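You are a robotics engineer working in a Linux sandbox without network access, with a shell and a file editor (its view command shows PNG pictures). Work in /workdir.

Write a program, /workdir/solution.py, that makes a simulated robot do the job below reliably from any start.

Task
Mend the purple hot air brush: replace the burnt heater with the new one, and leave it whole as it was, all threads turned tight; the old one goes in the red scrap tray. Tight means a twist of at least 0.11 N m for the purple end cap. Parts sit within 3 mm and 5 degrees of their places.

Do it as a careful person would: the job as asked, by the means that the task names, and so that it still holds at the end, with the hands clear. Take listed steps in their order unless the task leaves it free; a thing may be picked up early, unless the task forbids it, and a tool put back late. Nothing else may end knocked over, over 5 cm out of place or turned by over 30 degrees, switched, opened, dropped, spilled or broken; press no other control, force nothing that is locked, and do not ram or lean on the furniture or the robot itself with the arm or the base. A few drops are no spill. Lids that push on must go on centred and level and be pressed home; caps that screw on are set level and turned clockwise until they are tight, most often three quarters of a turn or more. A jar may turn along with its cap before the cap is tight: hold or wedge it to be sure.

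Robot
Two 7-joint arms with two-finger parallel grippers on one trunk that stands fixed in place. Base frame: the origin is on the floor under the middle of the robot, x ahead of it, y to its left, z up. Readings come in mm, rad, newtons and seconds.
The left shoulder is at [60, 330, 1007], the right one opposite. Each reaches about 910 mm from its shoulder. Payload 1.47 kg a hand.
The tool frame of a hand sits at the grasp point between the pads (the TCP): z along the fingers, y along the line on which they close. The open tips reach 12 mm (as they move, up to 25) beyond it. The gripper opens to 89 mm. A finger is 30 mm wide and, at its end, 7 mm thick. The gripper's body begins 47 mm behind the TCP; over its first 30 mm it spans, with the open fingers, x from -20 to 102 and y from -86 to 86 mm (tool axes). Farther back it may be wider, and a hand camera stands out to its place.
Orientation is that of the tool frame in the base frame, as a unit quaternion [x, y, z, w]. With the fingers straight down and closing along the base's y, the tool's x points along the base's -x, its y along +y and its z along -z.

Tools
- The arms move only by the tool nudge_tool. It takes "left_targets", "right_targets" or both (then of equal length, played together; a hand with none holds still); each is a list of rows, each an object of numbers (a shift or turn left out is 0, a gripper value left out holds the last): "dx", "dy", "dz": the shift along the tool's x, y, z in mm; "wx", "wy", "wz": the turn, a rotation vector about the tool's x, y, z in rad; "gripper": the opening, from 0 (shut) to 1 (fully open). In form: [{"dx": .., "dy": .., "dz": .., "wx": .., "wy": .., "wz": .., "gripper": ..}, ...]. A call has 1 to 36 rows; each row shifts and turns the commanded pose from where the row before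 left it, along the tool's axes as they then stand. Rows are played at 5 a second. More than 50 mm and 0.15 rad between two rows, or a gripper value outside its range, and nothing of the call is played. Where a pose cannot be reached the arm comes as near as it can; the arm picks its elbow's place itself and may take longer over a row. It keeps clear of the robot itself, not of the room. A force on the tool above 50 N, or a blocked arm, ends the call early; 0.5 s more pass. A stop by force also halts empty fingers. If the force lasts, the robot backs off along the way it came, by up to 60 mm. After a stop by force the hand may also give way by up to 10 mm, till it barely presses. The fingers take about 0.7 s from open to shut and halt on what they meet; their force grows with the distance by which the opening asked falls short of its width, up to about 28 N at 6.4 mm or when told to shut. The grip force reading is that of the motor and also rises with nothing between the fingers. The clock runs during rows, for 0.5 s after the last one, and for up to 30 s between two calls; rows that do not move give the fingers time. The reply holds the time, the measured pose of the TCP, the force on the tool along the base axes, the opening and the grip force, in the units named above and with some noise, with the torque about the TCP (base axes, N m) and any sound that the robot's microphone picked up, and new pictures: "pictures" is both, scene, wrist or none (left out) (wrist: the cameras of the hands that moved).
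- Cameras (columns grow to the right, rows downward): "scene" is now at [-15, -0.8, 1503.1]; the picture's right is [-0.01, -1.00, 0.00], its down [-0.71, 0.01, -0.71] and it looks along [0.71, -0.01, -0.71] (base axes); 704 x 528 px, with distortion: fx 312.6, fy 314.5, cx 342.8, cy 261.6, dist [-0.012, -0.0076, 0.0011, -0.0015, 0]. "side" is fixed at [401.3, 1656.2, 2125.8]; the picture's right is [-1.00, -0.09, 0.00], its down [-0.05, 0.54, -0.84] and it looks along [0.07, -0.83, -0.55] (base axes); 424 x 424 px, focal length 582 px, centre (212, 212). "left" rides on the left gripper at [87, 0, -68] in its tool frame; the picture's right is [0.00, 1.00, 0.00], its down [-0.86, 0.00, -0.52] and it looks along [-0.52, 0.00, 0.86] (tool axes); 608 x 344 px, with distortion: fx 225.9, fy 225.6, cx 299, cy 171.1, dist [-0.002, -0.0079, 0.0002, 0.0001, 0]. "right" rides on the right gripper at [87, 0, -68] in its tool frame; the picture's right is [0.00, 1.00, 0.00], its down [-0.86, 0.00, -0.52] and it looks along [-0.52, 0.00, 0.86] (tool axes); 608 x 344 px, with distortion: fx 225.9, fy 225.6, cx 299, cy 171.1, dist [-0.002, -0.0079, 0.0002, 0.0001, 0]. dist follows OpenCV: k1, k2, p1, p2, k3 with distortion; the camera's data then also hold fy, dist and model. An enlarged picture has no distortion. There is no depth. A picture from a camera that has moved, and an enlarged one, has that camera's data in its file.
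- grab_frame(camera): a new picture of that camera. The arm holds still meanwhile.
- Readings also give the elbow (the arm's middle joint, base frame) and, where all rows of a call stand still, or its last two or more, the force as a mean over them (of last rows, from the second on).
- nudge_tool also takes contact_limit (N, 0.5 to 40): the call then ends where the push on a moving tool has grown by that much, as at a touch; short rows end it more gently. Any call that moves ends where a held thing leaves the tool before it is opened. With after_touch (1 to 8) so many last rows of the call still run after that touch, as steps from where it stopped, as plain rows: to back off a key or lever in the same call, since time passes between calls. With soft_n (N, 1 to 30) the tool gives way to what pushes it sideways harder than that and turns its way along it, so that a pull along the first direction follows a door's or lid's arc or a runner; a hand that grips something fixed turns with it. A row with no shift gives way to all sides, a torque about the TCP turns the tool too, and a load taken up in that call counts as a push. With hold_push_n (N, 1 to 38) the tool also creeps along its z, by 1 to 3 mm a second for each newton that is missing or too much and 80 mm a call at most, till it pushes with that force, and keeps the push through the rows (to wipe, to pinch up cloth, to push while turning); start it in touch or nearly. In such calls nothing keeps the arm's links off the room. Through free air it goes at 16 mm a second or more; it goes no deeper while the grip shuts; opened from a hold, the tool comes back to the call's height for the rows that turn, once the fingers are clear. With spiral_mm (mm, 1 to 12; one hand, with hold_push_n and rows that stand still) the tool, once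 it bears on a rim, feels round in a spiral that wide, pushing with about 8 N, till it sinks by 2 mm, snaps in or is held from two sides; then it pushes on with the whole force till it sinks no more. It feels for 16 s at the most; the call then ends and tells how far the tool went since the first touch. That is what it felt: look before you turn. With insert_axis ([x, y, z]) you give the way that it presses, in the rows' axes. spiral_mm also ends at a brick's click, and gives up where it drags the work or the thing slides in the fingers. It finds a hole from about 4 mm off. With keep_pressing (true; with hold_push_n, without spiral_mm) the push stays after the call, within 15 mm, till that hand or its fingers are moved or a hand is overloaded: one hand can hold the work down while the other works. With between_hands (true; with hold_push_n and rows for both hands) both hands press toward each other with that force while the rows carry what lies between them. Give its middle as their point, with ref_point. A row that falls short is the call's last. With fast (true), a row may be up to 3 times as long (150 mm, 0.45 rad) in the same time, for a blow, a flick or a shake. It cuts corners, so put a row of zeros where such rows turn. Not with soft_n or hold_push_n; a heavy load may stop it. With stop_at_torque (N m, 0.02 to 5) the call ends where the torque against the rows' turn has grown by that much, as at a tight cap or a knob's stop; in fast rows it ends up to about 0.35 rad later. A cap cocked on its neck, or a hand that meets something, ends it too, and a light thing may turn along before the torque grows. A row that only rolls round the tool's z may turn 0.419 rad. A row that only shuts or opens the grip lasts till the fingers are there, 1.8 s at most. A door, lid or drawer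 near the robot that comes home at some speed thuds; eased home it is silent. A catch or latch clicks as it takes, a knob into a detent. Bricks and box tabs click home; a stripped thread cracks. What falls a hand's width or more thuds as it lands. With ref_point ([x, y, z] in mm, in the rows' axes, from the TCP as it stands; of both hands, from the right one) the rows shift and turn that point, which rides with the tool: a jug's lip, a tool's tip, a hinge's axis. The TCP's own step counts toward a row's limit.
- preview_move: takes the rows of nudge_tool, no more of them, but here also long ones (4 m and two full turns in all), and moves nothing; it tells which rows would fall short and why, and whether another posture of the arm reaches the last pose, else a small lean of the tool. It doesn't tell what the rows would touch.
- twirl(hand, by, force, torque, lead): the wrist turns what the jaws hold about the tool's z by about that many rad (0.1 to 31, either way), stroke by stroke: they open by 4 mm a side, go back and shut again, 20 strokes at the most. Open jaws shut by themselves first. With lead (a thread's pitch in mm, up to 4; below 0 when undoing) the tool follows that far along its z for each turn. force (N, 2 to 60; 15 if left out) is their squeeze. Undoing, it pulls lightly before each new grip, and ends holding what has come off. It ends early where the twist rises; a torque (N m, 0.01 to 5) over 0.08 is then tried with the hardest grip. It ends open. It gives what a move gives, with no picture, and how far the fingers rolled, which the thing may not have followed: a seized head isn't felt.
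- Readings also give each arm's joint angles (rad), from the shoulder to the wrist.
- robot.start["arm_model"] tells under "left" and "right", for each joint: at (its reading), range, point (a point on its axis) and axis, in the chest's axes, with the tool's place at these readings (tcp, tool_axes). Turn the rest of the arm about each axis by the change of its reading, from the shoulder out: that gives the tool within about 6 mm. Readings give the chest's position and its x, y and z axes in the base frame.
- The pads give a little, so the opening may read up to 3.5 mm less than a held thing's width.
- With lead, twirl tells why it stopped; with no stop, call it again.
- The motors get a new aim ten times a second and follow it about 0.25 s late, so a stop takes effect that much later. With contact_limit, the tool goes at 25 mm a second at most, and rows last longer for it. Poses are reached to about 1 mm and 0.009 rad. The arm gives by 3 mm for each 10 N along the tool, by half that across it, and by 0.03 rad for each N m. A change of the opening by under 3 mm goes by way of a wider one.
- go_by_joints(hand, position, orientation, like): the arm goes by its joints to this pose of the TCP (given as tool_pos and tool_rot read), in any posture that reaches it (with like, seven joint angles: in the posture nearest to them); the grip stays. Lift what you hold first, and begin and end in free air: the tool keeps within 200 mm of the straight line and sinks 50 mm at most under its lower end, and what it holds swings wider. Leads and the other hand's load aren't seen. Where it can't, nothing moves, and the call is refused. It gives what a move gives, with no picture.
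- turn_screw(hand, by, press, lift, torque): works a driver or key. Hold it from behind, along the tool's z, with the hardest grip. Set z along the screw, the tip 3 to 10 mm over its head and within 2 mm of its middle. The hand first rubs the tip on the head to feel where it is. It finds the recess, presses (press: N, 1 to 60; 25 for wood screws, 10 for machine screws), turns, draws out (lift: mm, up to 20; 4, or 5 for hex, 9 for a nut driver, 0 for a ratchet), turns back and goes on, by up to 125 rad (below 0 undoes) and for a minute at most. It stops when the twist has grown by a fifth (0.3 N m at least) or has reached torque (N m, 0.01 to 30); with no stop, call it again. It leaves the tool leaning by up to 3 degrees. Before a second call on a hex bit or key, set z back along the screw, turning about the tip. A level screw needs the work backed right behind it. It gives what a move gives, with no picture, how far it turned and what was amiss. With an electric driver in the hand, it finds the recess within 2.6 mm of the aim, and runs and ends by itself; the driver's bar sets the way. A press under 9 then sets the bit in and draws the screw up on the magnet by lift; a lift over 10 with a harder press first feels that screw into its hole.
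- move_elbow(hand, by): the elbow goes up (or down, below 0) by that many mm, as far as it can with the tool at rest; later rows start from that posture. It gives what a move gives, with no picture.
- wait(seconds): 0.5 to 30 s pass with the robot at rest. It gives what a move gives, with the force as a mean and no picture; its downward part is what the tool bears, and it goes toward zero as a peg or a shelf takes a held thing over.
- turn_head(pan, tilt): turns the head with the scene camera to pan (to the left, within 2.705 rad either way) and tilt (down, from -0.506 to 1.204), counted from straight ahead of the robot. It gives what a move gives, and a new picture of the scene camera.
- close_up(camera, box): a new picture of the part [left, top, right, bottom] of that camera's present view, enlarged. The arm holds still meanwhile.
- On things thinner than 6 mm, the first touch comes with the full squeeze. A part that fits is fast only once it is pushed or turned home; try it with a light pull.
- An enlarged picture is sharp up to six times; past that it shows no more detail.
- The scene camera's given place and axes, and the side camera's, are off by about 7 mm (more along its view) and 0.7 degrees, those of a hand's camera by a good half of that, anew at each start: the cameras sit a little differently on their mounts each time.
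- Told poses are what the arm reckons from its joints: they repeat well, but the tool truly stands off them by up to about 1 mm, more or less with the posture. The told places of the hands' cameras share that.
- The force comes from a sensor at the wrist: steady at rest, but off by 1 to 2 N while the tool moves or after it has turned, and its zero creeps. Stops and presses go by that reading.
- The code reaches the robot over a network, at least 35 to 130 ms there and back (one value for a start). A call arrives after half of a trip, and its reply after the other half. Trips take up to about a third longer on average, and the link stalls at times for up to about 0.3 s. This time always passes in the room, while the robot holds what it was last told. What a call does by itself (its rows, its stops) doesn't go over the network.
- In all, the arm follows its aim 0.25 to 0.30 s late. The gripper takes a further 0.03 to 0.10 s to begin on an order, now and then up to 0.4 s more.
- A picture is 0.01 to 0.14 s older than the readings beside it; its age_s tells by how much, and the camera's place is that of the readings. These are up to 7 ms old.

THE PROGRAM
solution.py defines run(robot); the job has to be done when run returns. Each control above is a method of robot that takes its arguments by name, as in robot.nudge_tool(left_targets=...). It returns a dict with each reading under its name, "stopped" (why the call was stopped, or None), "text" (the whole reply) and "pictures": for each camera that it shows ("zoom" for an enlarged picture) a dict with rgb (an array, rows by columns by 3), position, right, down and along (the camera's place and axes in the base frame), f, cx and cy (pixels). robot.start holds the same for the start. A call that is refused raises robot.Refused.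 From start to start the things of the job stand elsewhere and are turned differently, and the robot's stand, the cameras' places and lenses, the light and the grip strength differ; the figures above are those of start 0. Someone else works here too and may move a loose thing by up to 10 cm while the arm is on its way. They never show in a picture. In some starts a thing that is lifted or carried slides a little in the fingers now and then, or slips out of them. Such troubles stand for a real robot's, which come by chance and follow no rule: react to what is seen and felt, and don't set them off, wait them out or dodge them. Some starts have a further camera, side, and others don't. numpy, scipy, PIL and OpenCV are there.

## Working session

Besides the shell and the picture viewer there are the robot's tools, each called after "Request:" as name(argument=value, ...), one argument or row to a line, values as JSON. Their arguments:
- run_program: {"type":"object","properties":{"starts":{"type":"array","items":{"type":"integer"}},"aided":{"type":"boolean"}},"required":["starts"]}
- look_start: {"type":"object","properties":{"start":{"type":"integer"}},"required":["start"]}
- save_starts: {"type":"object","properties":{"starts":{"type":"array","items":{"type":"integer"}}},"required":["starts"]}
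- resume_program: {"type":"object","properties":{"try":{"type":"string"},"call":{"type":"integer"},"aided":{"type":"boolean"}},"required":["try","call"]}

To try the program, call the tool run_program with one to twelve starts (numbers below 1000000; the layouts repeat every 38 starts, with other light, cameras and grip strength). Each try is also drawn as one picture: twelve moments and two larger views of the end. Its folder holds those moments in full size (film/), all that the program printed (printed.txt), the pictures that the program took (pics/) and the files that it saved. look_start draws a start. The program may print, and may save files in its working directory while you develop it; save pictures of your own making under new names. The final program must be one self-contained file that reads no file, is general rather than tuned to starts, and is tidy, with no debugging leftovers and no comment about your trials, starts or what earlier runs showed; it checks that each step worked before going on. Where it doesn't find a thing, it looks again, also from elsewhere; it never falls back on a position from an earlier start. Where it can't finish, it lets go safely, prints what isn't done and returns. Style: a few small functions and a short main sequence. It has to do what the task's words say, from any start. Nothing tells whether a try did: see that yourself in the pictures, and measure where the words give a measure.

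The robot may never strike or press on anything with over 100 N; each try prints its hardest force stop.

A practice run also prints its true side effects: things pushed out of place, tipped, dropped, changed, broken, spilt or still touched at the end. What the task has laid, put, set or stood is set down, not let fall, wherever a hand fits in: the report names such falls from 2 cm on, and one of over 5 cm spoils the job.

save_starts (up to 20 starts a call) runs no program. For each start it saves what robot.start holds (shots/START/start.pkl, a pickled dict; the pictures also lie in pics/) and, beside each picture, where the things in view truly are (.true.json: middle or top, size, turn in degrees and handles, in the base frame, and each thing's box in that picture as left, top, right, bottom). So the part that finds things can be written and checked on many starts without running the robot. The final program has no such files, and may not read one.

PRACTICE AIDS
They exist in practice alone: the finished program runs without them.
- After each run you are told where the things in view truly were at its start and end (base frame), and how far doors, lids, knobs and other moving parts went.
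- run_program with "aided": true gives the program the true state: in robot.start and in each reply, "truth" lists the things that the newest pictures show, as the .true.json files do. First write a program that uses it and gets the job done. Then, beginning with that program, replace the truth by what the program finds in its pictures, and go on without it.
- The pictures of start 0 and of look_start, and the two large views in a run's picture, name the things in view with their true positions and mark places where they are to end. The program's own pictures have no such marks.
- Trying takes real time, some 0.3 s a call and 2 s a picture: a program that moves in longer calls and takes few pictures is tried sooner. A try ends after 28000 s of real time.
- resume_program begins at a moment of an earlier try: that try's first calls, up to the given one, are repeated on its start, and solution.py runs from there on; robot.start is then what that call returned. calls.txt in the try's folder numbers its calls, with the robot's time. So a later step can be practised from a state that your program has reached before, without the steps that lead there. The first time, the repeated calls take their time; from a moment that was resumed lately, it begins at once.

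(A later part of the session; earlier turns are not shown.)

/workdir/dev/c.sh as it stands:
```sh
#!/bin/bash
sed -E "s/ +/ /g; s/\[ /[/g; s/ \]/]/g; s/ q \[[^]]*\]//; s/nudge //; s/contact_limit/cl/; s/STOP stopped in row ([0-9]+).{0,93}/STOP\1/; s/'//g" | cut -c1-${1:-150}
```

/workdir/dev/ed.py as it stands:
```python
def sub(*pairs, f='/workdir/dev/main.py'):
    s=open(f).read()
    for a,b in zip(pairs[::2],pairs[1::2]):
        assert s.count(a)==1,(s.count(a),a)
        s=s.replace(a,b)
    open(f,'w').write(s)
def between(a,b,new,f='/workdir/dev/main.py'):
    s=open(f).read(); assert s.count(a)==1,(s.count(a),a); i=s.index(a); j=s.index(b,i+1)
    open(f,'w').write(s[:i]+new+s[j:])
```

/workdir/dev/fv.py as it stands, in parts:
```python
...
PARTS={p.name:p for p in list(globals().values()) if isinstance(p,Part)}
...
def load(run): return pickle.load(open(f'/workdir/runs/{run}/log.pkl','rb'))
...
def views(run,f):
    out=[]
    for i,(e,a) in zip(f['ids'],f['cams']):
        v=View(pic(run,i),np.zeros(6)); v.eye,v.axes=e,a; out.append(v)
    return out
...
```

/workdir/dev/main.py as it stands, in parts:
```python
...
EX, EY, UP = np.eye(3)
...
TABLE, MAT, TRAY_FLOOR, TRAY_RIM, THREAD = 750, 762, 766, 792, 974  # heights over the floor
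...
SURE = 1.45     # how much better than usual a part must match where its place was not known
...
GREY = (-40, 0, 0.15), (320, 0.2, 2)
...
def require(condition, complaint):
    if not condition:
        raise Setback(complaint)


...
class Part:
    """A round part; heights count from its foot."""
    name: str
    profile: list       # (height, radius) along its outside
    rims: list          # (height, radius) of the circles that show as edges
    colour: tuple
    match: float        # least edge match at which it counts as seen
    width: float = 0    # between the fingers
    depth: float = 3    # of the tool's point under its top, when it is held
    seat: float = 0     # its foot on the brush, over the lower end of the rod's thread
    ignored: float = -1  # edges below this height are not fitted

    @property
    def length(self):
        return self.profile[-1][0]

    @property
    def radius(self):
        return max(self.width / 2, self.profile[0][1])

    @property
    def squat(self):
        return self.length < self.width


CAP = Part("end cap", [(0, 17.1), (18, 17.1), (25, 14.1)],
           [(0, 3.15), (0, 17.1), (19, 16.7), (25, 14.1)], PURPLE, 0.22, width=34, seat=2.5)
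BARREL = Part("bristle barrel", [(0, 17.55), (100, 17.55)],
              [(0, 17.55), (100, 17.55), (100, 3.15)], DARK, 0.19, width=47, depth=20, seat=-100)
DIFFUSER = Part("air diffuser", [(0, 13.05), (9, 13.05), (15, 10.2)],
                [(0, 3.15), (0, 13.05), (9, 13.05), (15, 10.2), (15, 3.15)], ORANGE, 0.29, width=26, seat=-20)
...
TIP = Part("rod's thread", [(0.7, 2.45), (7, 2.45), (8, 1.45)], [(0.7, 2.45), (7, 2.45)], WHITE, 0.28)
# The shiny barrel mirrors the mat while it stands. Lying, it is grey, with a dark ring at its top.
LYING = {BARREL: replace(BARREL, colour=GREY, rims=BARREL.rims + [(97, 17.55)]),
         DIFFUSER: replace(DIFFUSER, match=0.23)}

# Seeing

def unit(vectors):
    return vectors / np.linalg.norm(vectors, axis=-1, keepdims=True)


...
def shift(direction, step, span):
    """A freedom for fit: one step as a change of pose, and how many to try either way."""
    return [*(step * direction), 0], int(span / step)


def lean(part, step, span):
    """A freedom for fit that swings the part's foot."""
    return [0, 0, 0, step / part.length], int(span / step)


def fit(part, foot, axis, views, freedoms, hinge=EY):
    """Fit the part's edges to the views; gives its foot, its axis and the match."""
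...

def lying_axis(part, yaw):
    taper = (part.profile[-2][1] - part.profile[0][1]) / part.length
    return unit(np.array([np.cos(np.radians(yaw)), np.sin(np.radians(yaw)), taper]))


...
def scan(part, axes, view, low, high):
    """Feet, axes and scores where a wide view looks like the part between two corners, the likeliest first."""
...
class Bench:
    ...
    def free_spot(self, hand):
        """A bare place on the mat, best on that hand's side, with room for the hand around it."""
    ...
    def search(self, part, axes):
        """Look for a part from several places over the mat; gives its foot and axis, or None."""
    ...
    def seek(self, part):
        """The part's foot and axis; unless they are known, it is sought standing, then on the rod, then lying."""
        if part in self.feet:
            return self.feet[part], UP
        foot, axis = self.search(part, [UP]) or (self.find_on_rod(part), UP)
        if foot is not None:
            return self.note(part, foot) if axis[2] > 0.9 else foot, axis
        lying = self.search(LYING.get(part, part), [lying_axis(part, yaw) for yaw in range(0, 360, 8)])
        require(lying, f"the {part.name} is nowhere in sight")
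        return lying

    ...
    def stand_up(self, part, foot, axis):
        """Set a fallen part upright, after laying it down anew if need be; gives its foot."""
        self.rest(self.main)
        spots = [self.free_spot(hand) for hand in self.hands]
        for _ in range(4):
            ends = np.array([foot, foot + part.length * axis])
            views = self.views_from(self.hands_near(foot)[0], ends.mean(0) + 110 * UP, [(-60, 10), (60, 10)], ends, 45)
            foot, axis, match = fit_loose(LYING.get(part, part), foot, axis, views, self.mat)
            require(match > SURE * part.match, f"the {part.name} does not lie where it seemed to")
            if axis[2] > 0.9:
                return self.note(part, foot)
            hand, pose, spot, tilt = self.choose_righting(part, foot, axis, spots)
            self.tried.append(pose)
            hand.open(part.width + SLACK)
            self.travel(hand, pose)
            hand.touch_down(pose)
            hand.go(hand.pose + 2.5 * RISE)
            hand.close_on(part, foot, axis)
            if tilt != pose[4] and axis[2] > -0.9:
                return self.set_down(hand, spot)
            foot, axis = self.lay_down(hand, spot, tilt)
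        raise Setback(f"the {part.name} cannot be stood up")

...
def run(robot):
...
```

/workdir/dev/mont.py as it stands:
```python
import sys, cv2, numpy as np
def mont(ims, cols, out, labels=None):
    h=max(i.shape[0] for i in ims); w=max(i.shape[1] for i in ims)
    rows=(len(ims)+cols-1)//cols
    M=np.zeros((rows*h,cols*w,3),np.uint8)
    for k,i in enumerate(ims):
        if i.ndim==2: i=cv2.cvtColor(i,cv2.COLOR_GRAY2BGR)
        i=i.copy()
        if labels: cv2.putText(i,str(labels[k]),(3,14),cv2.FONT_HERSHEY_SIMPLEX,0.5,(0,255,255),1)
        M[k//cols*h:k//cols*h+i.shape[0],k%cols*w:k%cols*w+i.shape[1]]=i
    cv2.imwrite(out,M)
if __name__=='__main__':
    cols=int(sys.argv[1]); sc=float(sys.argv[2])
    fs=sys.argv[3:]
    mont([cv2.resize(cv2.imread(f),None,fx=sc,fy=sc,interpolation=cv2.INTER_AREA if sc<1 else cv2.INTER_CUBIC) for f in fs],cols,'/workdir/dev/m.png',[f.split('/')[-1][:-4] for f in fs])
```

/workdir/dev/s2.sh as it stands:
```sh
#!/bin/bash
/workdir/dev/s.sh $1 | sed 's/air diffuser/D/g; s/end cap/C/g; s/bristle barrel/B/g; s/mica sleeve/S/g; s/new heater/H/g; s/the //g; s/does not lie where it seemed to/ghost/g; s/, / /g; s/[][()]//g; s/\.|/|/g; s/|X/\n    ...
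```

```bash
cd /workdir; f=runs/033_start355/printed.txt; n=$(grep -n "Setback" $f | head -1 | cut -d: -f1); sed -n "$((n-14)),$((n+34))p" $f | dev/c.sh 150 | sed 's/bristle barrel/B/; s/ Tz [-0-9.]*//'
```

```text
 m[183.3] l n19 {cl: 6} [670. 90.3 957.7 -21.4 19.8] F [0. -0.3 0.2] w 62.7 
 m[184.9] l n1 [669.9 90.3 957.9 -20.9 20.] F [-0.2 -0.1 0.2] w 48.6 
 m[186.5] l n5 {cl: 12} [669.9 90.1 965.3 -20.9 20.] F [0.1 -0.1 -0.8] w 48.6 
 m[191.5] l n22 {cl: 12} [670.4 89.9 1073.4 -21.1 19.6] F [0. 0. -0.5] w 48.3 
 r lift True
S[191.5] set_down []
 m[192.5] l n2 [670.7 89.8 1088.5 -21.1 19.6] F [0.1 -0.1 -1.] w 48.3 
 m[196.5] l n4 [715. 204. 1041.1 -16.5 20.2] F [0. -0.1 -0.6] w 48.3 
 m[197.8] l n3 [707.9 262. 948.2 -21.4 19.9] F [0.2 0. -0.7] w 48.3 
 f21 B l[28] k2 [706.8 262.6 867.6] d [-2. 1.1 0.] lean 0.0 s 0.39 err [-0.2 0.7 -0.4] tilt 0 yaw -87.0
 f22 B l[28] k4 [707.1 262.4 867.1] d [-1.6 0.8 -0.4] lean 0.4 s 0.40 err [-0.1 0.6 -0.9] tilt 0 yaw -87.0
 m[198.9] l n1 [709.9 262.5 947.2 -21.3 19.9] F [0. 0. -0.7] w 48.3 
 m[203.4] l n25 {cl: 5} [709.8 261.9 879.6 -21.4 19.9] F [0. 0.2 0.3] w 35.2 STOP20 
 m[204.7] l n17 {cl: 3.5} [709.8 261.9 879.6 -21.4 20.] F [0. 0.2 0.5] w 35.2 STOP3i 
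Setback: the B did not come to stand.
 m[207.3] l n10 {cl: 6} [710.2 261.6 887.7 -21.4 20.1] F [0.1 0.1 -0.7] w 35.2 
 m[208.2] l n1 {cl: 6} [710.1 261.6 887.4 -21.4 19.9] F [0. -0.1 -0.8] w 35.2 
 r lift True
 r free_spot (array([708.6, 262.2, 762.]), [687.0, -125.0, 766.0])
S[208.2] set_down []
 m[209.8] l n5 [709.4 261.7 948. -21.4 19.9] F [-0.1 -0.1 -0.6] w 35.2 
 m[210.6] l n1 [709.4 261.6 947.6 -21.4 19.9] F [-0.2 -0.1 -0.5] w 35.2 
 f23 B l[29] k2 [707.4 262.9 867.] d [-0.7 1. -0.] lean 0.0 s 0.13 err [-1.5 2. 37.] tilt 0 yaw -80.0
 f24 B l[29] k4 [694.1 267.6 882.2] d [-14.1 5.6 15.3] lean 5.2 s 0.23 err [-10.6 5. 52.] tilt 0 yaw -80.0
 m[211.8] l n1 [710.9 261.3 947.8 -21.4 19.9] F [-0.1 0. -0.8] w 35.2 
 m[216.5] l n25 {cl: 5} [711.5 261.2 879.7 -21.4 19.9] F [-0.1 -0.1 0.5] w 35.2 STOP21 
 m[217.7] l n17 {cl: 3.5} [711.2 261.3 879.7 -21.4 19.9] F [0.1 -0.1 0.5] w 35.2 STOP3i 
Setback: the B did not come to stand.
 m[220.3] l n10 {cl: 6} [711.2 261.6 888. -21.5 19.9] F [-0.1 0. -1.1] w 35.2 
 m[221.2] l n1 {cl: 6} [711.2 261.6 887.8 -21.5 19.9] F [0. 0. -0.5] w 35.2 
 r lift True
 r free_spot (array([708.6, 262.2, 762.]), [687.0, -125.0, 766.0])
S[221.2] set_down []
 m[222.8] l n5 [711.1 261.3 948.1 -21.4 19.9] F [-0.1 -0.1 -0.8] w 35.2 
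 m[223.6] l n1 [710.8 261.3 947.7 -21.4 19.9] F [-0.1 0. -0.7] w 35.2 
 f25 B l[30] k2 [708.8 263. 867.1] d [0.1 1. -0.] lean 0.0 s 0.13 err [-1.2 2.1 37.1] tilt 0 yaw -80.0
 f26 B l[30] k4 [695.5 266.8 882.9] d [-13.1 4.8 15.8] lean 5.5 s 0.23 err [-9.9 4.2 52.7] tilt 0 yaw -80.0
 m[224.8] l n1 [710.9 261.3 947.6 -21.4 19.9] F [0. 0.1 -0.4] w 35.2 
 m[229.4] l n25 {cl: 5} [711.5 261.1 879.7 -21.4 19.9] F [0.1 0.2 0.2] w 35.2 STOP20 
 m[230.8] l n17 {cl: 3.5} [710.8 261.2 879.5 -21.4 20.1] F [-0.1 0. 0.6] w 35.2 STOP4i 
Setback: the B did not come to stand.
 m[233.4] l n10 {cl: 6} [710.9 261.1 888.3 -21.4 20.1] F [0.1 -0.1 -0.8] w 35.2 
 m[234.2] l n1 {cl: 6} [710.8 261. 887.9 -21.4 20.1] F [0.1 0.1 -0.7] w 35.2 
 r lift True
 r free_spot (array([708.6, 262.2, 762.]), [687.0, -125.0, 766.0])
S[234.2] set_down []
 m[235.8] l n5 [710.7 261.3 947.8 -21.4 20.1] F [0.1 0.2 -0.8] w 35.2 
 m[238.2] l n9 [710.9 264.5 947.9 38.6 20.] F [0.1 0.7 0.2] w 0.0 
Setback: the B slipped out of the fingers.
```

```bash
cd /workdir; for s in 342 346; do echo == $s; f=runs/033_start$s/printed.txt; n=$(grep -n "Setback: X air" $f | tail -1 | cut -d: -f1); sed -n "$n,\$p" $f | grep -E "k[34]|choose|Setback" | grep -v "rod's" | dev/c.sh 150 | sed 's/air diffuser/D/; s/ d \[[^]]*\]//; s/ lean [0-9.]*//; s/array//g' | head -19; done
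```

```text
== 342
Setback: X D ([29, -128, 775], 90)
 f144 D l[167, 168] k3 [570.4 90. 966.5] s 0.09 err [-28.6 128. 199.] tilt 90 yaw -3.0
 f145 D l[170] k3 [599.3 -31.6 775.] s 0.24 err [-0. -1.1 0.] tilt 90 yaw -3.0
 f146 D l[170] k3 [599.1 -45.2 775.] s 0.41 err [0.2 0.3 0.] tilt 90 yaw -3.0
 f147 D l[171] k3 [599.1 -45.3 775.] s 0.41 err [0.2 0.2 0.] tilt 90 yaw -3.0
 f148 D l[171] k3 [598.5 -31.8 775.] s 0.25 err [-1.6 -1.2 0.] tilt 90 yaw -3.0
 f149 D l[172] k3 [599.1 -45.3 775.] s 0.42 err [0.3 0.2 0.] tilt 90 yaw -3.0
 f150 D l[172] k3 [598.2 -31.6 775.] s 0.25 err [-1.6 -1.1 0.] tilt 90 yaw -3.0
 f151 D l[173] k3 [599.2 -31.7 775.] s 0.26 err [0.1 -1.2 0.] tilt 90 yaw -3.0
 f152 D l[173] k3 [599.1 -45.3 775.] s 0.43 err [0.3 0.2 0.] tilt 90 yaw -3.0
 f153 D r[176, 177] k4 [598.6 -45.7 775.5] s 0.37 err [-0.1 -0.2 0.5] tilt 90 yaw -3.0
 f154 D r[176, 177] k4 [600.5 -31. 778.] s 0.23 err [1.5 -0.5 3.] tilt 90 yaw -3.0
Setback: the D does not lie where it seemed to.
 f166 D l[187, 188] k3 [566.1 87.3 958.6] s 0.10 err [-32.9 125.3 191.1] tilt 90 yaw -3.0
 f167 D l[190] k3 [600.5 -47.1 775.] s 0.49 err [1.8 -1.6 0.] tilt 90 yaw -3.0
 f168 D l[190] k3 [601.1 -38.4 775.] s 0.28 err [1.6 -7.9 0.] tilt 90 yaw -3.0
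 f169 D l[191] k3 [601. -38.5 775.] s 0.28 err [1.5 -7.9 0.] tilt 90 yaw -3.0
 f170 D l[191] k3 [600.5 -47.2 775.] s 0.50 err [1.8 -1.7 0.] tilt 90 yaw -3.0
 f171 D l[192] k3 [601.6 -35.1 775.] s 0.25 err [1.4 -4.6 0.] tilt 90 yaw -3.0
== 346
Setback: X D ([29, 79, 769], 180)
 f75 D l[93, 94] k3 [647.6 219.6 777.] s 0.43 err [-0.4 0.6 0.5] tilt 180 yaw -162.0
 f76 D l[93, 94] k3 [647.6 219.5 768.8] s 0.31 err [-0.4 0.5 7.3] tilt 180 yaw -162.0
 r choose_righting (left, ([636. , 223.8, 789. , -20. , 62.]), ([665.1, 280.3, 762.]), np.int64(-28))
 f77 D l[95, 96] k4 [656.4 279.9 775.] s 0.45 err [-0.5 0.4 0.] tilt 90 yaw 126.0
 f78 D l[95, 96] k4 [668.6 288.7 775.] s 0.32 err [-0.5 0.4 -0.] tilt 90 yaw 126.0
 r choose_righting (left, ([655.6, 279.3, 792.6, -143.9, -20.]), ([665.1, 280.3, 762.]), -20)
 f79 D l[97, 98] k4 [669.9 275.2 776.7] s 0.42 err [-0.2 0.7 1.7] tilt 90 yaw -139.0
 f80 D l[97, 98] k4 [659.9 286.2 777.] s 0.26 err [0. 0.7 2.] tilt 90 yaw -139.0
 r choose_righting (left, ([664.8, 280.7, 790.7, 132.5, 0.]), ([665.1, 280.3, 762.]), 0)
 f81 D l[99, 100] k4 [671.2 285.8 776.4] s 0.39 err [-0.5 1. 1.3] tilt 90 yaw -49.0
 f82 D l[99, 100] k4 [659.8 276.6 775.6] s 0.28 err [-0.3 1.2 0.6] tilt 90 yaw -49.0
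Setback: the D does not lie where it seemed to.
 f94 D l[110, 111] k3 [618.8 140.3 966.4] s 0.09 
 f95 D l[113] k3 [662.5 279.2 775.] s 0.24 err [2. 4.3 0.] tilt 90 yaw -49.0
 f96 D l[113] k3 [669.5 285.6 775.] s 0.52 err [-2.1 0.7 0.] tilt 90 yaw -49.0
 f97 D l[114] k3 [662.4 278.9 775.] s 0.23 err [1.9 4. 0.] tilt 90 yaw -49.0
 f98 D l[114] k3 [669.7 285.5 775.] s 0.52 err [-1.9 0.6 0.] tilt 90 yaw -49.0
 f99 D l[115] k3 [662.6 275.7 775.] s 0.25 err [-0.9 2.8 0.] tilt 90 yaw -49.0
```

```bash
cd /workdir; cat dev/fv.py | head -40; for s in 344 356 358 345; do echo == $s; f=runs/033_start$s/printed.txt; n=$(grep -n "Setback: X bristle" $f | tail -1 | cut -d: -f1); sed -n "$n,\$p" $f | grep -E "barrel.*, [0-9]+\] k4" | dev/c.sh 150 | sed 's/bristle barrel/B/; s/ d \[[^]]*\]//; s/ lean [0-9.]*//; s/array//g' | head -6; done
```

```text
"""fv.py size cols run:fit,fit ... -> dev/m.png ; 'p12' shows picture 12"""
import sys,pickle,functools,glob; sys.path.insert(0,'/workdir/dev')
from main import *
from mont import mont
np.set_printoptions(precision=2,suppress=True,linewidth=200)
PARTS={p.name:p for p in list(globals().values()) if isinstance(p,Part)}
@functools.lru_cache(3)
def load(run): return pickle.load(open(f'/workdir/runs/{run}/log.pkl','rb'))
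def pic(run,i): p=load(run)['pics'][i]; return dict(p,rgb=cv2.imdecode(p['rgb'],1))
def views(run,f):
    out=[]
    for i,(e,a) in zip(f['ids'],f['cams']):
        v=View(pic(run,i),np.zeros(6)); v.eye,v.axes=e,a; out.append(v)
    return out
def draw(part,foot,axis,v,crop):
    im=v.rgb[:,:,::-1].copy(); px=v.project(outline(part,foot,axis,v)[0])
    c=(px.min(0)+px.max(0))/2; h=max(np.ptp(px,axis=0).max()/2*1.3,45); k=crop/2/h
    im=cv2.warpAffine(im,np.array([[k,0,crop/2-k*c[0]],[0,k,crop/2-k*c[1]]]),(crop,crop),flags=cv2.INTER_CUBIC); px=(px-c)*k+crop/2
    for p in px: cv2.circle(im,tuple(int(x*16) for x in p),10,(0,255,255),-1,cv2.LINE_AA,4)
    return im
if __name__=='__main__':
    size,cols=int(sys.argv[1]),int(sys.argv[2]); ims=[];L=[]
    for a in sys.argv[3:]:
        run,fs=a.split(':')
        for k in fs.split(','):
            if k[0]=='p':
                im=pic(run,int(k[1:]))['rgb'][:,:,::-1]; s=size/im.shape[1]; ims.append(cv2.resize(im,None,fx=s,fy=s,interpolation=cv2.INTER_AREA)); L.append(run[4:]+k); continue
            f=load(run)['fits'][int(k)]
            for v in views(run,f): ims.append(draw(PARTS[f['part']],*f['out'][:2],v,size)); L.append(f"{run[9:]} f{k} {f['out'][2]:.2f}")
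    mont(ims,cols,'/workdir/dev/m.png',L)
== 344
 f349 B r[386, 387] k4 [520.1 -43.8 759.8] s 0.08 err [-343.3 -404.4 -23.2] tilt 104 yaw -115.0
 f350 B r[386, 387] k4 [441.2 12.9 761.8] s 0.09 err [-337.7 -400.8 -21.2] tilt 104 yaw -115.0
 f368 B r[402, 403] k4 [431. -180.7 767.2] s 0.26 err [-342. -572.7 -15.8] tilt 104 yaw -115.0
 f369 B r[402, 403] k4 [529.3 -179.7 761.8] s 0.22 err [-343.7 -570.5 -21.2] tilt 104 yaw -115.0
 f380 B l[417, 418] k4 [639.5 367.5 769.5] s 0.23 err [-233.5 -22.4 -13.5] tilt 104 yaw -115.0
 f381 B l[417, 418] k4 [539.3 367.8 769.4] s 0.21 err [-233.7 -22.4 -13.6] tilt 104 yaw -115.0
== 356
 f112 B l[130, 131] k4 [548.6 134.4 788.9] s 0.23 err [-0.2 -2.8 -6.1] tilt 75 yaw -91.0
 f113 B l[130, 131] k4 [644.8 107.6 788.4] s 0.23 err [-0.4 -2.8 -6.6] tilt 75 yaw -91.0
 f134 B l[152, 153] k4 [547.7 129.2 788.3] s 0.25 err [0.5 1.3 -6.7] tilt 75 yaw -91.0
 f135 B l[152, 153] k4 [647.3 121.3 788.3] s 0.26 err [0.5 1.4 -6.7] tilt 75 yaw -91.0
 f152 B l[171, 172] k4 [548.4 134.5 788.3] s 0.25 err [-0.4 -3. -6.7] tilt 75 yaw -91.0
 f153 B l[171, 172] k4 [644.5 107.1 788.3] s 0.23 err [-0.5 -2.9 -6.7] tilt 75 yaw -91.0
== 358
 f90 B l[111, 112] k4 [560.9 256.9 795.5] s 0.23 err [4. 1.5 -1.5] tilt 72 yaw -107.0
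 f91 B l[111, 112] k4 [637.4 209.4 776.8] s 0.21 err [-8.6 -0.9 -20.2] tilt 72 yaw -107.0
 f110 B r[128, 129] k4 [329.9 -188.3 767.6] s 0.28 err [-223.1 -422.8 -29.4] tilt 72 yaw -107.0
 f111 B r[128, 129] k4 [429.9 -168.1 768.3] s 0.20 err [-223.1 -403.9 -28.7] tilt 72 yaw -107.0
 f134 B l[150, 151] k4 [559.3 255.4 788.8] s 0.21 err [3.7 3.4 -8.2] tilt 72 yaw -107.0
 f135 B l[150, 151] k4 [646.8 223.2 777.2] s 0.21 err [-2.8 5.4 -19.8] tilt 72 yaw -107.0
== 345
 f311 B l[321, 322] k4 [692.5 21.5 794.] s 0.10 err [-221. -42.7 19.] tilt 90 yaw 175.0
 f312 B l[321, 322] k4 [603.8 56.4 780.] s 0.09 err [-218.4 -48. 5.] tilt 90 yaw 175.0
 f341 B r[341, 342] k4 [361.5 -219. 788.9] s 0.21 err [-457.5 -305.4 13.9] tilt 90 yaw 175.0
 f342 B r[341, 342] k4 [461.4 -216. 787.4] s 0.16 err [-457.6 -303.1 12.4] tilt 90 yaw 175.0
 f364 B r[358, 359] k4 [510. -164.1 791.7] s 0.08 err [-404.7 -230.6 16.7] tilt 90 yaw 175.0
 f365 B r[358, 359] k4 [422.3 -123.8 794.3] s 0.08 err [-404.1 -237. 19.3] tilt 90 yaw 175.0
```

```bash
cd /workdir/dev; cat > e14.py <<'EOF'
from ed import *
between("def fit_loose(", "def scan(", '''def fit_lying(part, foot, axis, views):
    """Fit a lying part; two views also tell its height, and whether one end is propped up."""
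    side = unit(np.cross(UP, axis))
    freedoms = [lean(part, 2, 10), shift(axis, 2, 14), shift(side, 1.5, 14)]
    if len(views) == 1:
        return fit(part, foot, axis, views, freedoms, UP)
    level = fit(part, foot, axis, views, [*freedoms, shift(UP, 3, 15)], UP)
    propped = fit(part, *level[:2], views, [lean(part, 4, part.length / 3), shift(axis, 2, 8), shift(side, 2, 6),
                                            shift(UP, 3, 24)], side)
    return max(level, fit(part, *propped[:2], views, freedoms, UP), key=lambda found: found[2])


def fit_loose(part, foot, axis, views, mat):
    """Fit the part as it lies or stands, on the mat or the table before it, and the other way round if it can be."""
    half = part.length / 2
    middles = [foot + half * axis]
    if len(views) == 1 and middles[0][0] < mat[0, 0]:
        ray = middles[0] - views[0].eye
        middles.append(middles[0] + (TABLE - MAT) * ray / ray[2])
    if abs(axis[2]) < 0.9:
        fits = [fit_lying(part, middle - half * way, way, views)
                for middle in middles for way in (axis, axis * (-1, -1, 1))]
    else:
        fits = [fit(part, middle - half * way, way, views, [shift(EX, 1, 6), shift(EY, 1, 6)])
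                for middle in middles for way in ((UP, -UP) if part.squat else (UP,))]
    return max(fits, key=lambda found: found[2])


''')
EOF
python3 e14.py; cat > t24.py <<'EOF'
from fv import *
import time,os
from multiprocessing import Pool
def work(run):
    L=load(run); out=[]; prev=None
    for k,f in enumerate(L['fits']):
        if len(f['ids'])!=2 or len(f['freedoms'])!=4 or f['ids']==prev: continue
        prev=f['ids']; vs=views(run,f); part=PARTS[f['part']]
        tr=vs[0].picture['truth'].get({'end cap':'purple end cap'}.get(part.name,part.name))
        if not tr or np.linalg.norm(f['foot']+f['axis']*part.length/2-tr['centre'])>30: continue
        old=max(f['out'][2],L['fits'][k+1]['out'][2]); lp=LYING.get(part,part)
        if 88<tr['tilt']<97 and old>SURE*lp.match and k%5: continue
        t=time.process_time(); foot,axis,s=fit_loose(lp,f['foot'],f['axis'],vs,np.zeros((2,3)))
        out.append(f"{run[9:]} f{k} {part.name[:7]} old {old:.2f} new {s:.2f} thr {SURE*lp.match:.2f} {(foot+axis*part.length/2-tr['centre']).round(0)} {np.degrees(np.arccos(axis[2])):.0f}/{tr['tilt']} {time.process_time()-t:.0f}s")
    return out[:7]
if __name__=='__main__':
    with Pool(6) as p:
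        for o in p.map(work,[os.path.basename(d) for d in sorted(glob.glob('/workdir/runs/033_*'))]): print('\n'.join(o))
EOF
timeout 560 python3 t24.py | sed -E 's/ +/ /g'
```

```text
342 f95 mica sl old 0.66 new 0.66 thr 0.38 [0. 0. 0.] 91/90 3s
342 f175 air dif old 0.39 new 0.39 thr 0.33 [-1. -0. -1.] 90/90 3s
342 f285 air dif old 0.39 new 0.39 thr 0.33 [-0. -0. 1.] 90/90 3s
343 f70 mica sl old 0.69 new 0.69 thr 0.38 [-0. -0. -0.] 90/90 3s
344 f320 mica sl old 0.62 new 0.62 thr 0.38 [-0. 1. 1.] 90/90 3s
345 f41 air dif old 0.16 new 0.17 thr 0.33 [-3. -4. 0.] 92/180 2s
346 f50 bristle old 0.44 new 0.45 thr 0.28 [-1. 1. -1.] 89/90 4s
346 f125 air dif old 0.40 new 0.42 thr 0.33 [-1. 1. 0.] 92/90 3s
346 f235 air dif old 0.42 new 0.43 thr 0.33 [-1. 1. 0.] 92/90 3s
346 f295 end cap old 0.34 new 0.34 thr 0.32 [-1. 1. 0.] 90/90 3s
347 f180 mica sl old 0.67 new 0.67 thr 0.38 [-0. -1. -1.] 90/90 3s
352 f93 end cap old 0.32 new 0.32 thr 0.32 [ 0. 0. -0.] 91/90 3s
352 f165 end cap old 0.33 new 0.33 thr 0.32 [ 0. 1. -1.] 90/90 3s
352 f189 end cap old 0.30 new 0.30 thr 0.32 [0. 1. 1.] 91/90 3s
352 f310 mica sl old 0.59 new 0.59 thr 0.38 [ 1. -0. -2.] 90/90 3s
352 f348 air dif old 0.30 new 0.36 thr 0.33 [-1. -1. -0.] 85/90 3s
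352 f368 air dif old 0.29 new 0.35 thr 0.33 [-2. -1. -1.] 85/90 3s
352 f388 air dif old 0.30 new 0.30 thr 0.33 [-1. -1. -1.] 90/90 3s
354 f100 bristle old 0.43 new 0.44 thr 0.28 [-1. -1. -2.] 89/90 4s
354 f125 bristle old 0.47 new 0.47 thr 0.28 [-0. -0. -1.] 90/90 3s
354 f195 mica sl old 0.61 new 0.61 thr 0.38 [ 0. -1. 0.] 90/90 2s
355 f125 mica sl old 0.61 new 0.61 thr 0.38 [ 1. -0. -1.] 90/90 2s
355 f173 air dif old 0.18 new 0.19 thr 0.33 [ 5. -3. -3.] 95/124 2s
355 f199 air dif old 0.14 new 0.18 thr 0.33 [-0. 2. -2.] 101/124 2s
355 f225 air dif old 0.18 new 0.20 thr 0.33 [ 5. -3. -3.] 94/124 2s
355 f307 air dif old 0.18 new 0.20 thr 0.33 [ 5. -4. -1.] 88/124 2s
355 f349 air dif old 0.18 new 0.19 thr 0.33 [ 5. -3. -2.] 92/124 2s
356 f112 bristle old 0.23 new 0.24 thr 0.28 [-1. -3. -7.] 92/75 3s
356 f134 bristle old 0.26 new 0.26 thr 0.28 [ 0. 1. -7.] 90/75 4s
356 f152 bristle old 0.25 new 0.25 thr 0.28 [-0. -3. -7.] 90/75 3s
356 f182 bristle old 0.24 new 0.25 thr 0.28 [ -4. 4. -15.] 91/75 3s
356 f203 bristle old 0.25 new 0.26 thr 0.28 [ 1. 1. -6.] 90/75 4s
356 f224 bristle old 0.25 new 0.26 thr 0.28 [-1. -3. -7.] 90/75 3s
356 f254 bristle old 0.26 new 0.26 thr 0.28 [ 1. 1. -6.] 91/75 3s
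357 f51 end cap old 0.28 new 0.29 thr 0.32 [1. 1. 2.] 89/90 3s
357 f150 bristle old 0.46 new 0.47 thr 0.28 [-0. 1. -1.] 89/90 4s
358 f90 bristle old 0.23 new 0.26 thr 0.28 [ 1. -1. -6.] 96/72 4s
358 f134 bristle old 0.21 new 0.22 thr 0.28 [ -5. 7. -22.] 91/72 3s
358 f149 bristle old 0.23 new 0.25 thr 0.28 [ 1. -1. -5.] 96/72 4s
358 f194 bristle old 0.20 new 0.24 thr 0.28 [ 1. 2. -8.] 99/72 3s
358 f211 bristle old 0.24 new 0.26 thr 0.28 [ 1. -1. -5.] 96/72 4s
358 f287 end cap old 0.31 new 0.32 thr 0.32 [1. 0. 0.] 89/90 3s
358 f311 end cap old 0.31 new 0.32 thr 0.32 [1. 1. 1.] 89/90 3s
```

```bash
cd /workdir/dev; python3 fv.py 260 4 033_start356:134 033_start358:90 033_start352:189 033_start345:41
```

```text
(no output)
```

View /workdir/dev/m.png

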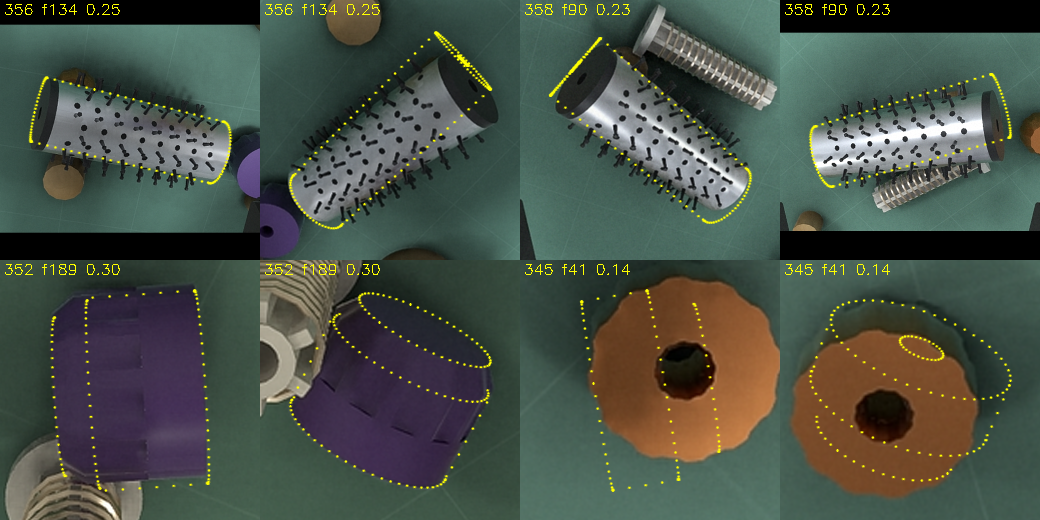

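```bash
cd /workdir/dev; cat > e15.py <<'EOF'
from ed import *
between("def fit_lying(", "def scan(", '''def fit_loose(part, foot, axis, views, mat):
    """Fit the part either way round, on the mat or the table before it; two views also tell if it lies aslant."""
    middles, axes = [foot + part.length / 2 * axis], [UP, -UP] if part.squat else [UP]
    freedoms = [shift(EX, 1, 6), shift(EY, 1, 6)]
    if abs(axis[2]) < 0.9:
        slopes = (0, -0.15, 0.15, -0.3, 0.3) if len(views) > 1 else (0,)
        axes = [unit(axis * (way, way, 0) + (part.taper + slope) * UP) for way in (1, -1) for slope in slopes]
        freedoms = [shift(axis, 2, 14), shift(np.cross(UP, axis), 1.5, 14), lean(part, 2, 10)]
    if len(views) > 1:
        freedoms.append(shift(UP, 3, 15))
    elif middles[0][0] < mat[0, 0]:
        ray = middles[0] - views[0].eye
        middles.append(middles[0] + (TABLE - MAT) * ray / ray[2])
    return max((fit(part, middle - part.length / 2 * axis, axis, views, freedoms, UP)
                for middle, axis in itertools.product(middles, axes)), key=lambda found: found[2])


''')
between("def lying_axis(", "def fit_loose(", "")
between("# The shiny barrel", "\n\n# Seeing", '''# How parts look when they lie. The shiny barrel then mirrors the room instead of the mat, and shows a dark ring.
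LYING = {CAP: replace(CAP, match=0.18), DIFFUSER: replace(DIFFUSER, match=0.2),
         BARREL: replace(BARREL, match=0.21, colour=GREY, rims=BARREL.rims + [(97, 17.55)])}
''')
sub('''    @property
    def squat(self):''', '''    @property
    def taper(self):
        return (self.profile[-2][1] - self.profile[0][1]) / self.length

    @property
    def squat(self):''',
'''        lying = self.search(LYING.get(part, part), [lying_axis(part, yaw) for yaw in range(0, 360, 8)])
''', '''        axes = [(np.cos(yaw), np.sin(yaw), part.taper) for yaw in np.radians(range(0, 360, 8))]
        lying = self.search(LYING.get(part, part), unit(np.array(axes)))
''',
'''            foot, axis, match = fit_loose(LYING.get(part, part), foot, axis, views, self.mat)
            require(match > SURE * part.match,''', '''            foot, axis, match = fit_loose(looks, foot, axis, views, self.mat)
            require(match > SURE * looks.match,''',
"        spots = [self.free_spot(hand) for hand in self.hands]\n", "        looks, spots = LYING.get(part, part), [self.free_spot(hand) for hand in self.hands]\n")
EOF
python3 e15.py; sed -i 's/if 88<tr/if 88<tr["tilt"]<97: continue\n        if 88<tr/' t24.py; timeout 560 python3 t24.py | sed -E 's/ +/ /g'
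```

```text
345 f41 air dif old 0.16 new 0.22 thr 0.29 [2. 1. 5.] 107/180 9s




355 f173 air dif old 0.18 new 0.20 thr 0.29 [-9. -2. -9.] 73/124 9s
355 f199 air dif old 0.14 new 0.15 thr 0.29 [ 1. -0. -5.] 81/124 9s
355 f225 air dif old 0.18 new 0.20 thr 0.29 [-1. 0. 1.] 107/124 9s
355 f307 air dif old 0.18 new 0.23 thr 0.29 [-4. 1. 2.] 81/124 9s
355 f349 air dif old 0.18 new 0.23 thr 0.29 [-4. 2. 2.] 81/124 9s
356 f112 bristle old 0.23 new 0.36 thr 0.30 [-4. 0. -2.] 107/75 10s
356 f134 bristle old 0.26 new 0.39 thr 0.30 [-0. -0. -2.] 73/75 10s
356 f152 bristle old 0.25 new 0.38 thr 0.30 [-1. 1. 1.] 73/75 11s
356 f182 bristle old 0.24 new 0.38 thr 0.30 [-1. -0. -1.] 73/75 11s
356 f203 bristle old 0.25 new 0.37 thr 0.30 [-1. 0. -1.] 73/75 10s
356 f224 bristle old 0.25 new 0.38 thr 0.30 [-1. 0. -1.] 73/75 11s
356 f254 bristle old 0.26 new 0.38 thr 0.30 [-1. -0. -1.] 73/75 11s

358 f90 bristle old 0.23 new 0.38 thr 0.30 [ 0. 1. -1.] 73/72 10s
358 f134 bristle old 0.21 new 0.39 thr 0.30 [-0. 1. -1.] 73/72 10s
358 f149 bristle old 0.23 new 0.40 thr 0.30 [ 0. 1. -1.] 73/72 11s
358 f194 bristle old 0.20 new 0.39 thr 0.30 [ 0. 0. -1.] 73/72 11s
358 f211 bristle old 0.24 new 0.40 thr 0.30 [ 0. 1. -1.] 73/72 11s
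```

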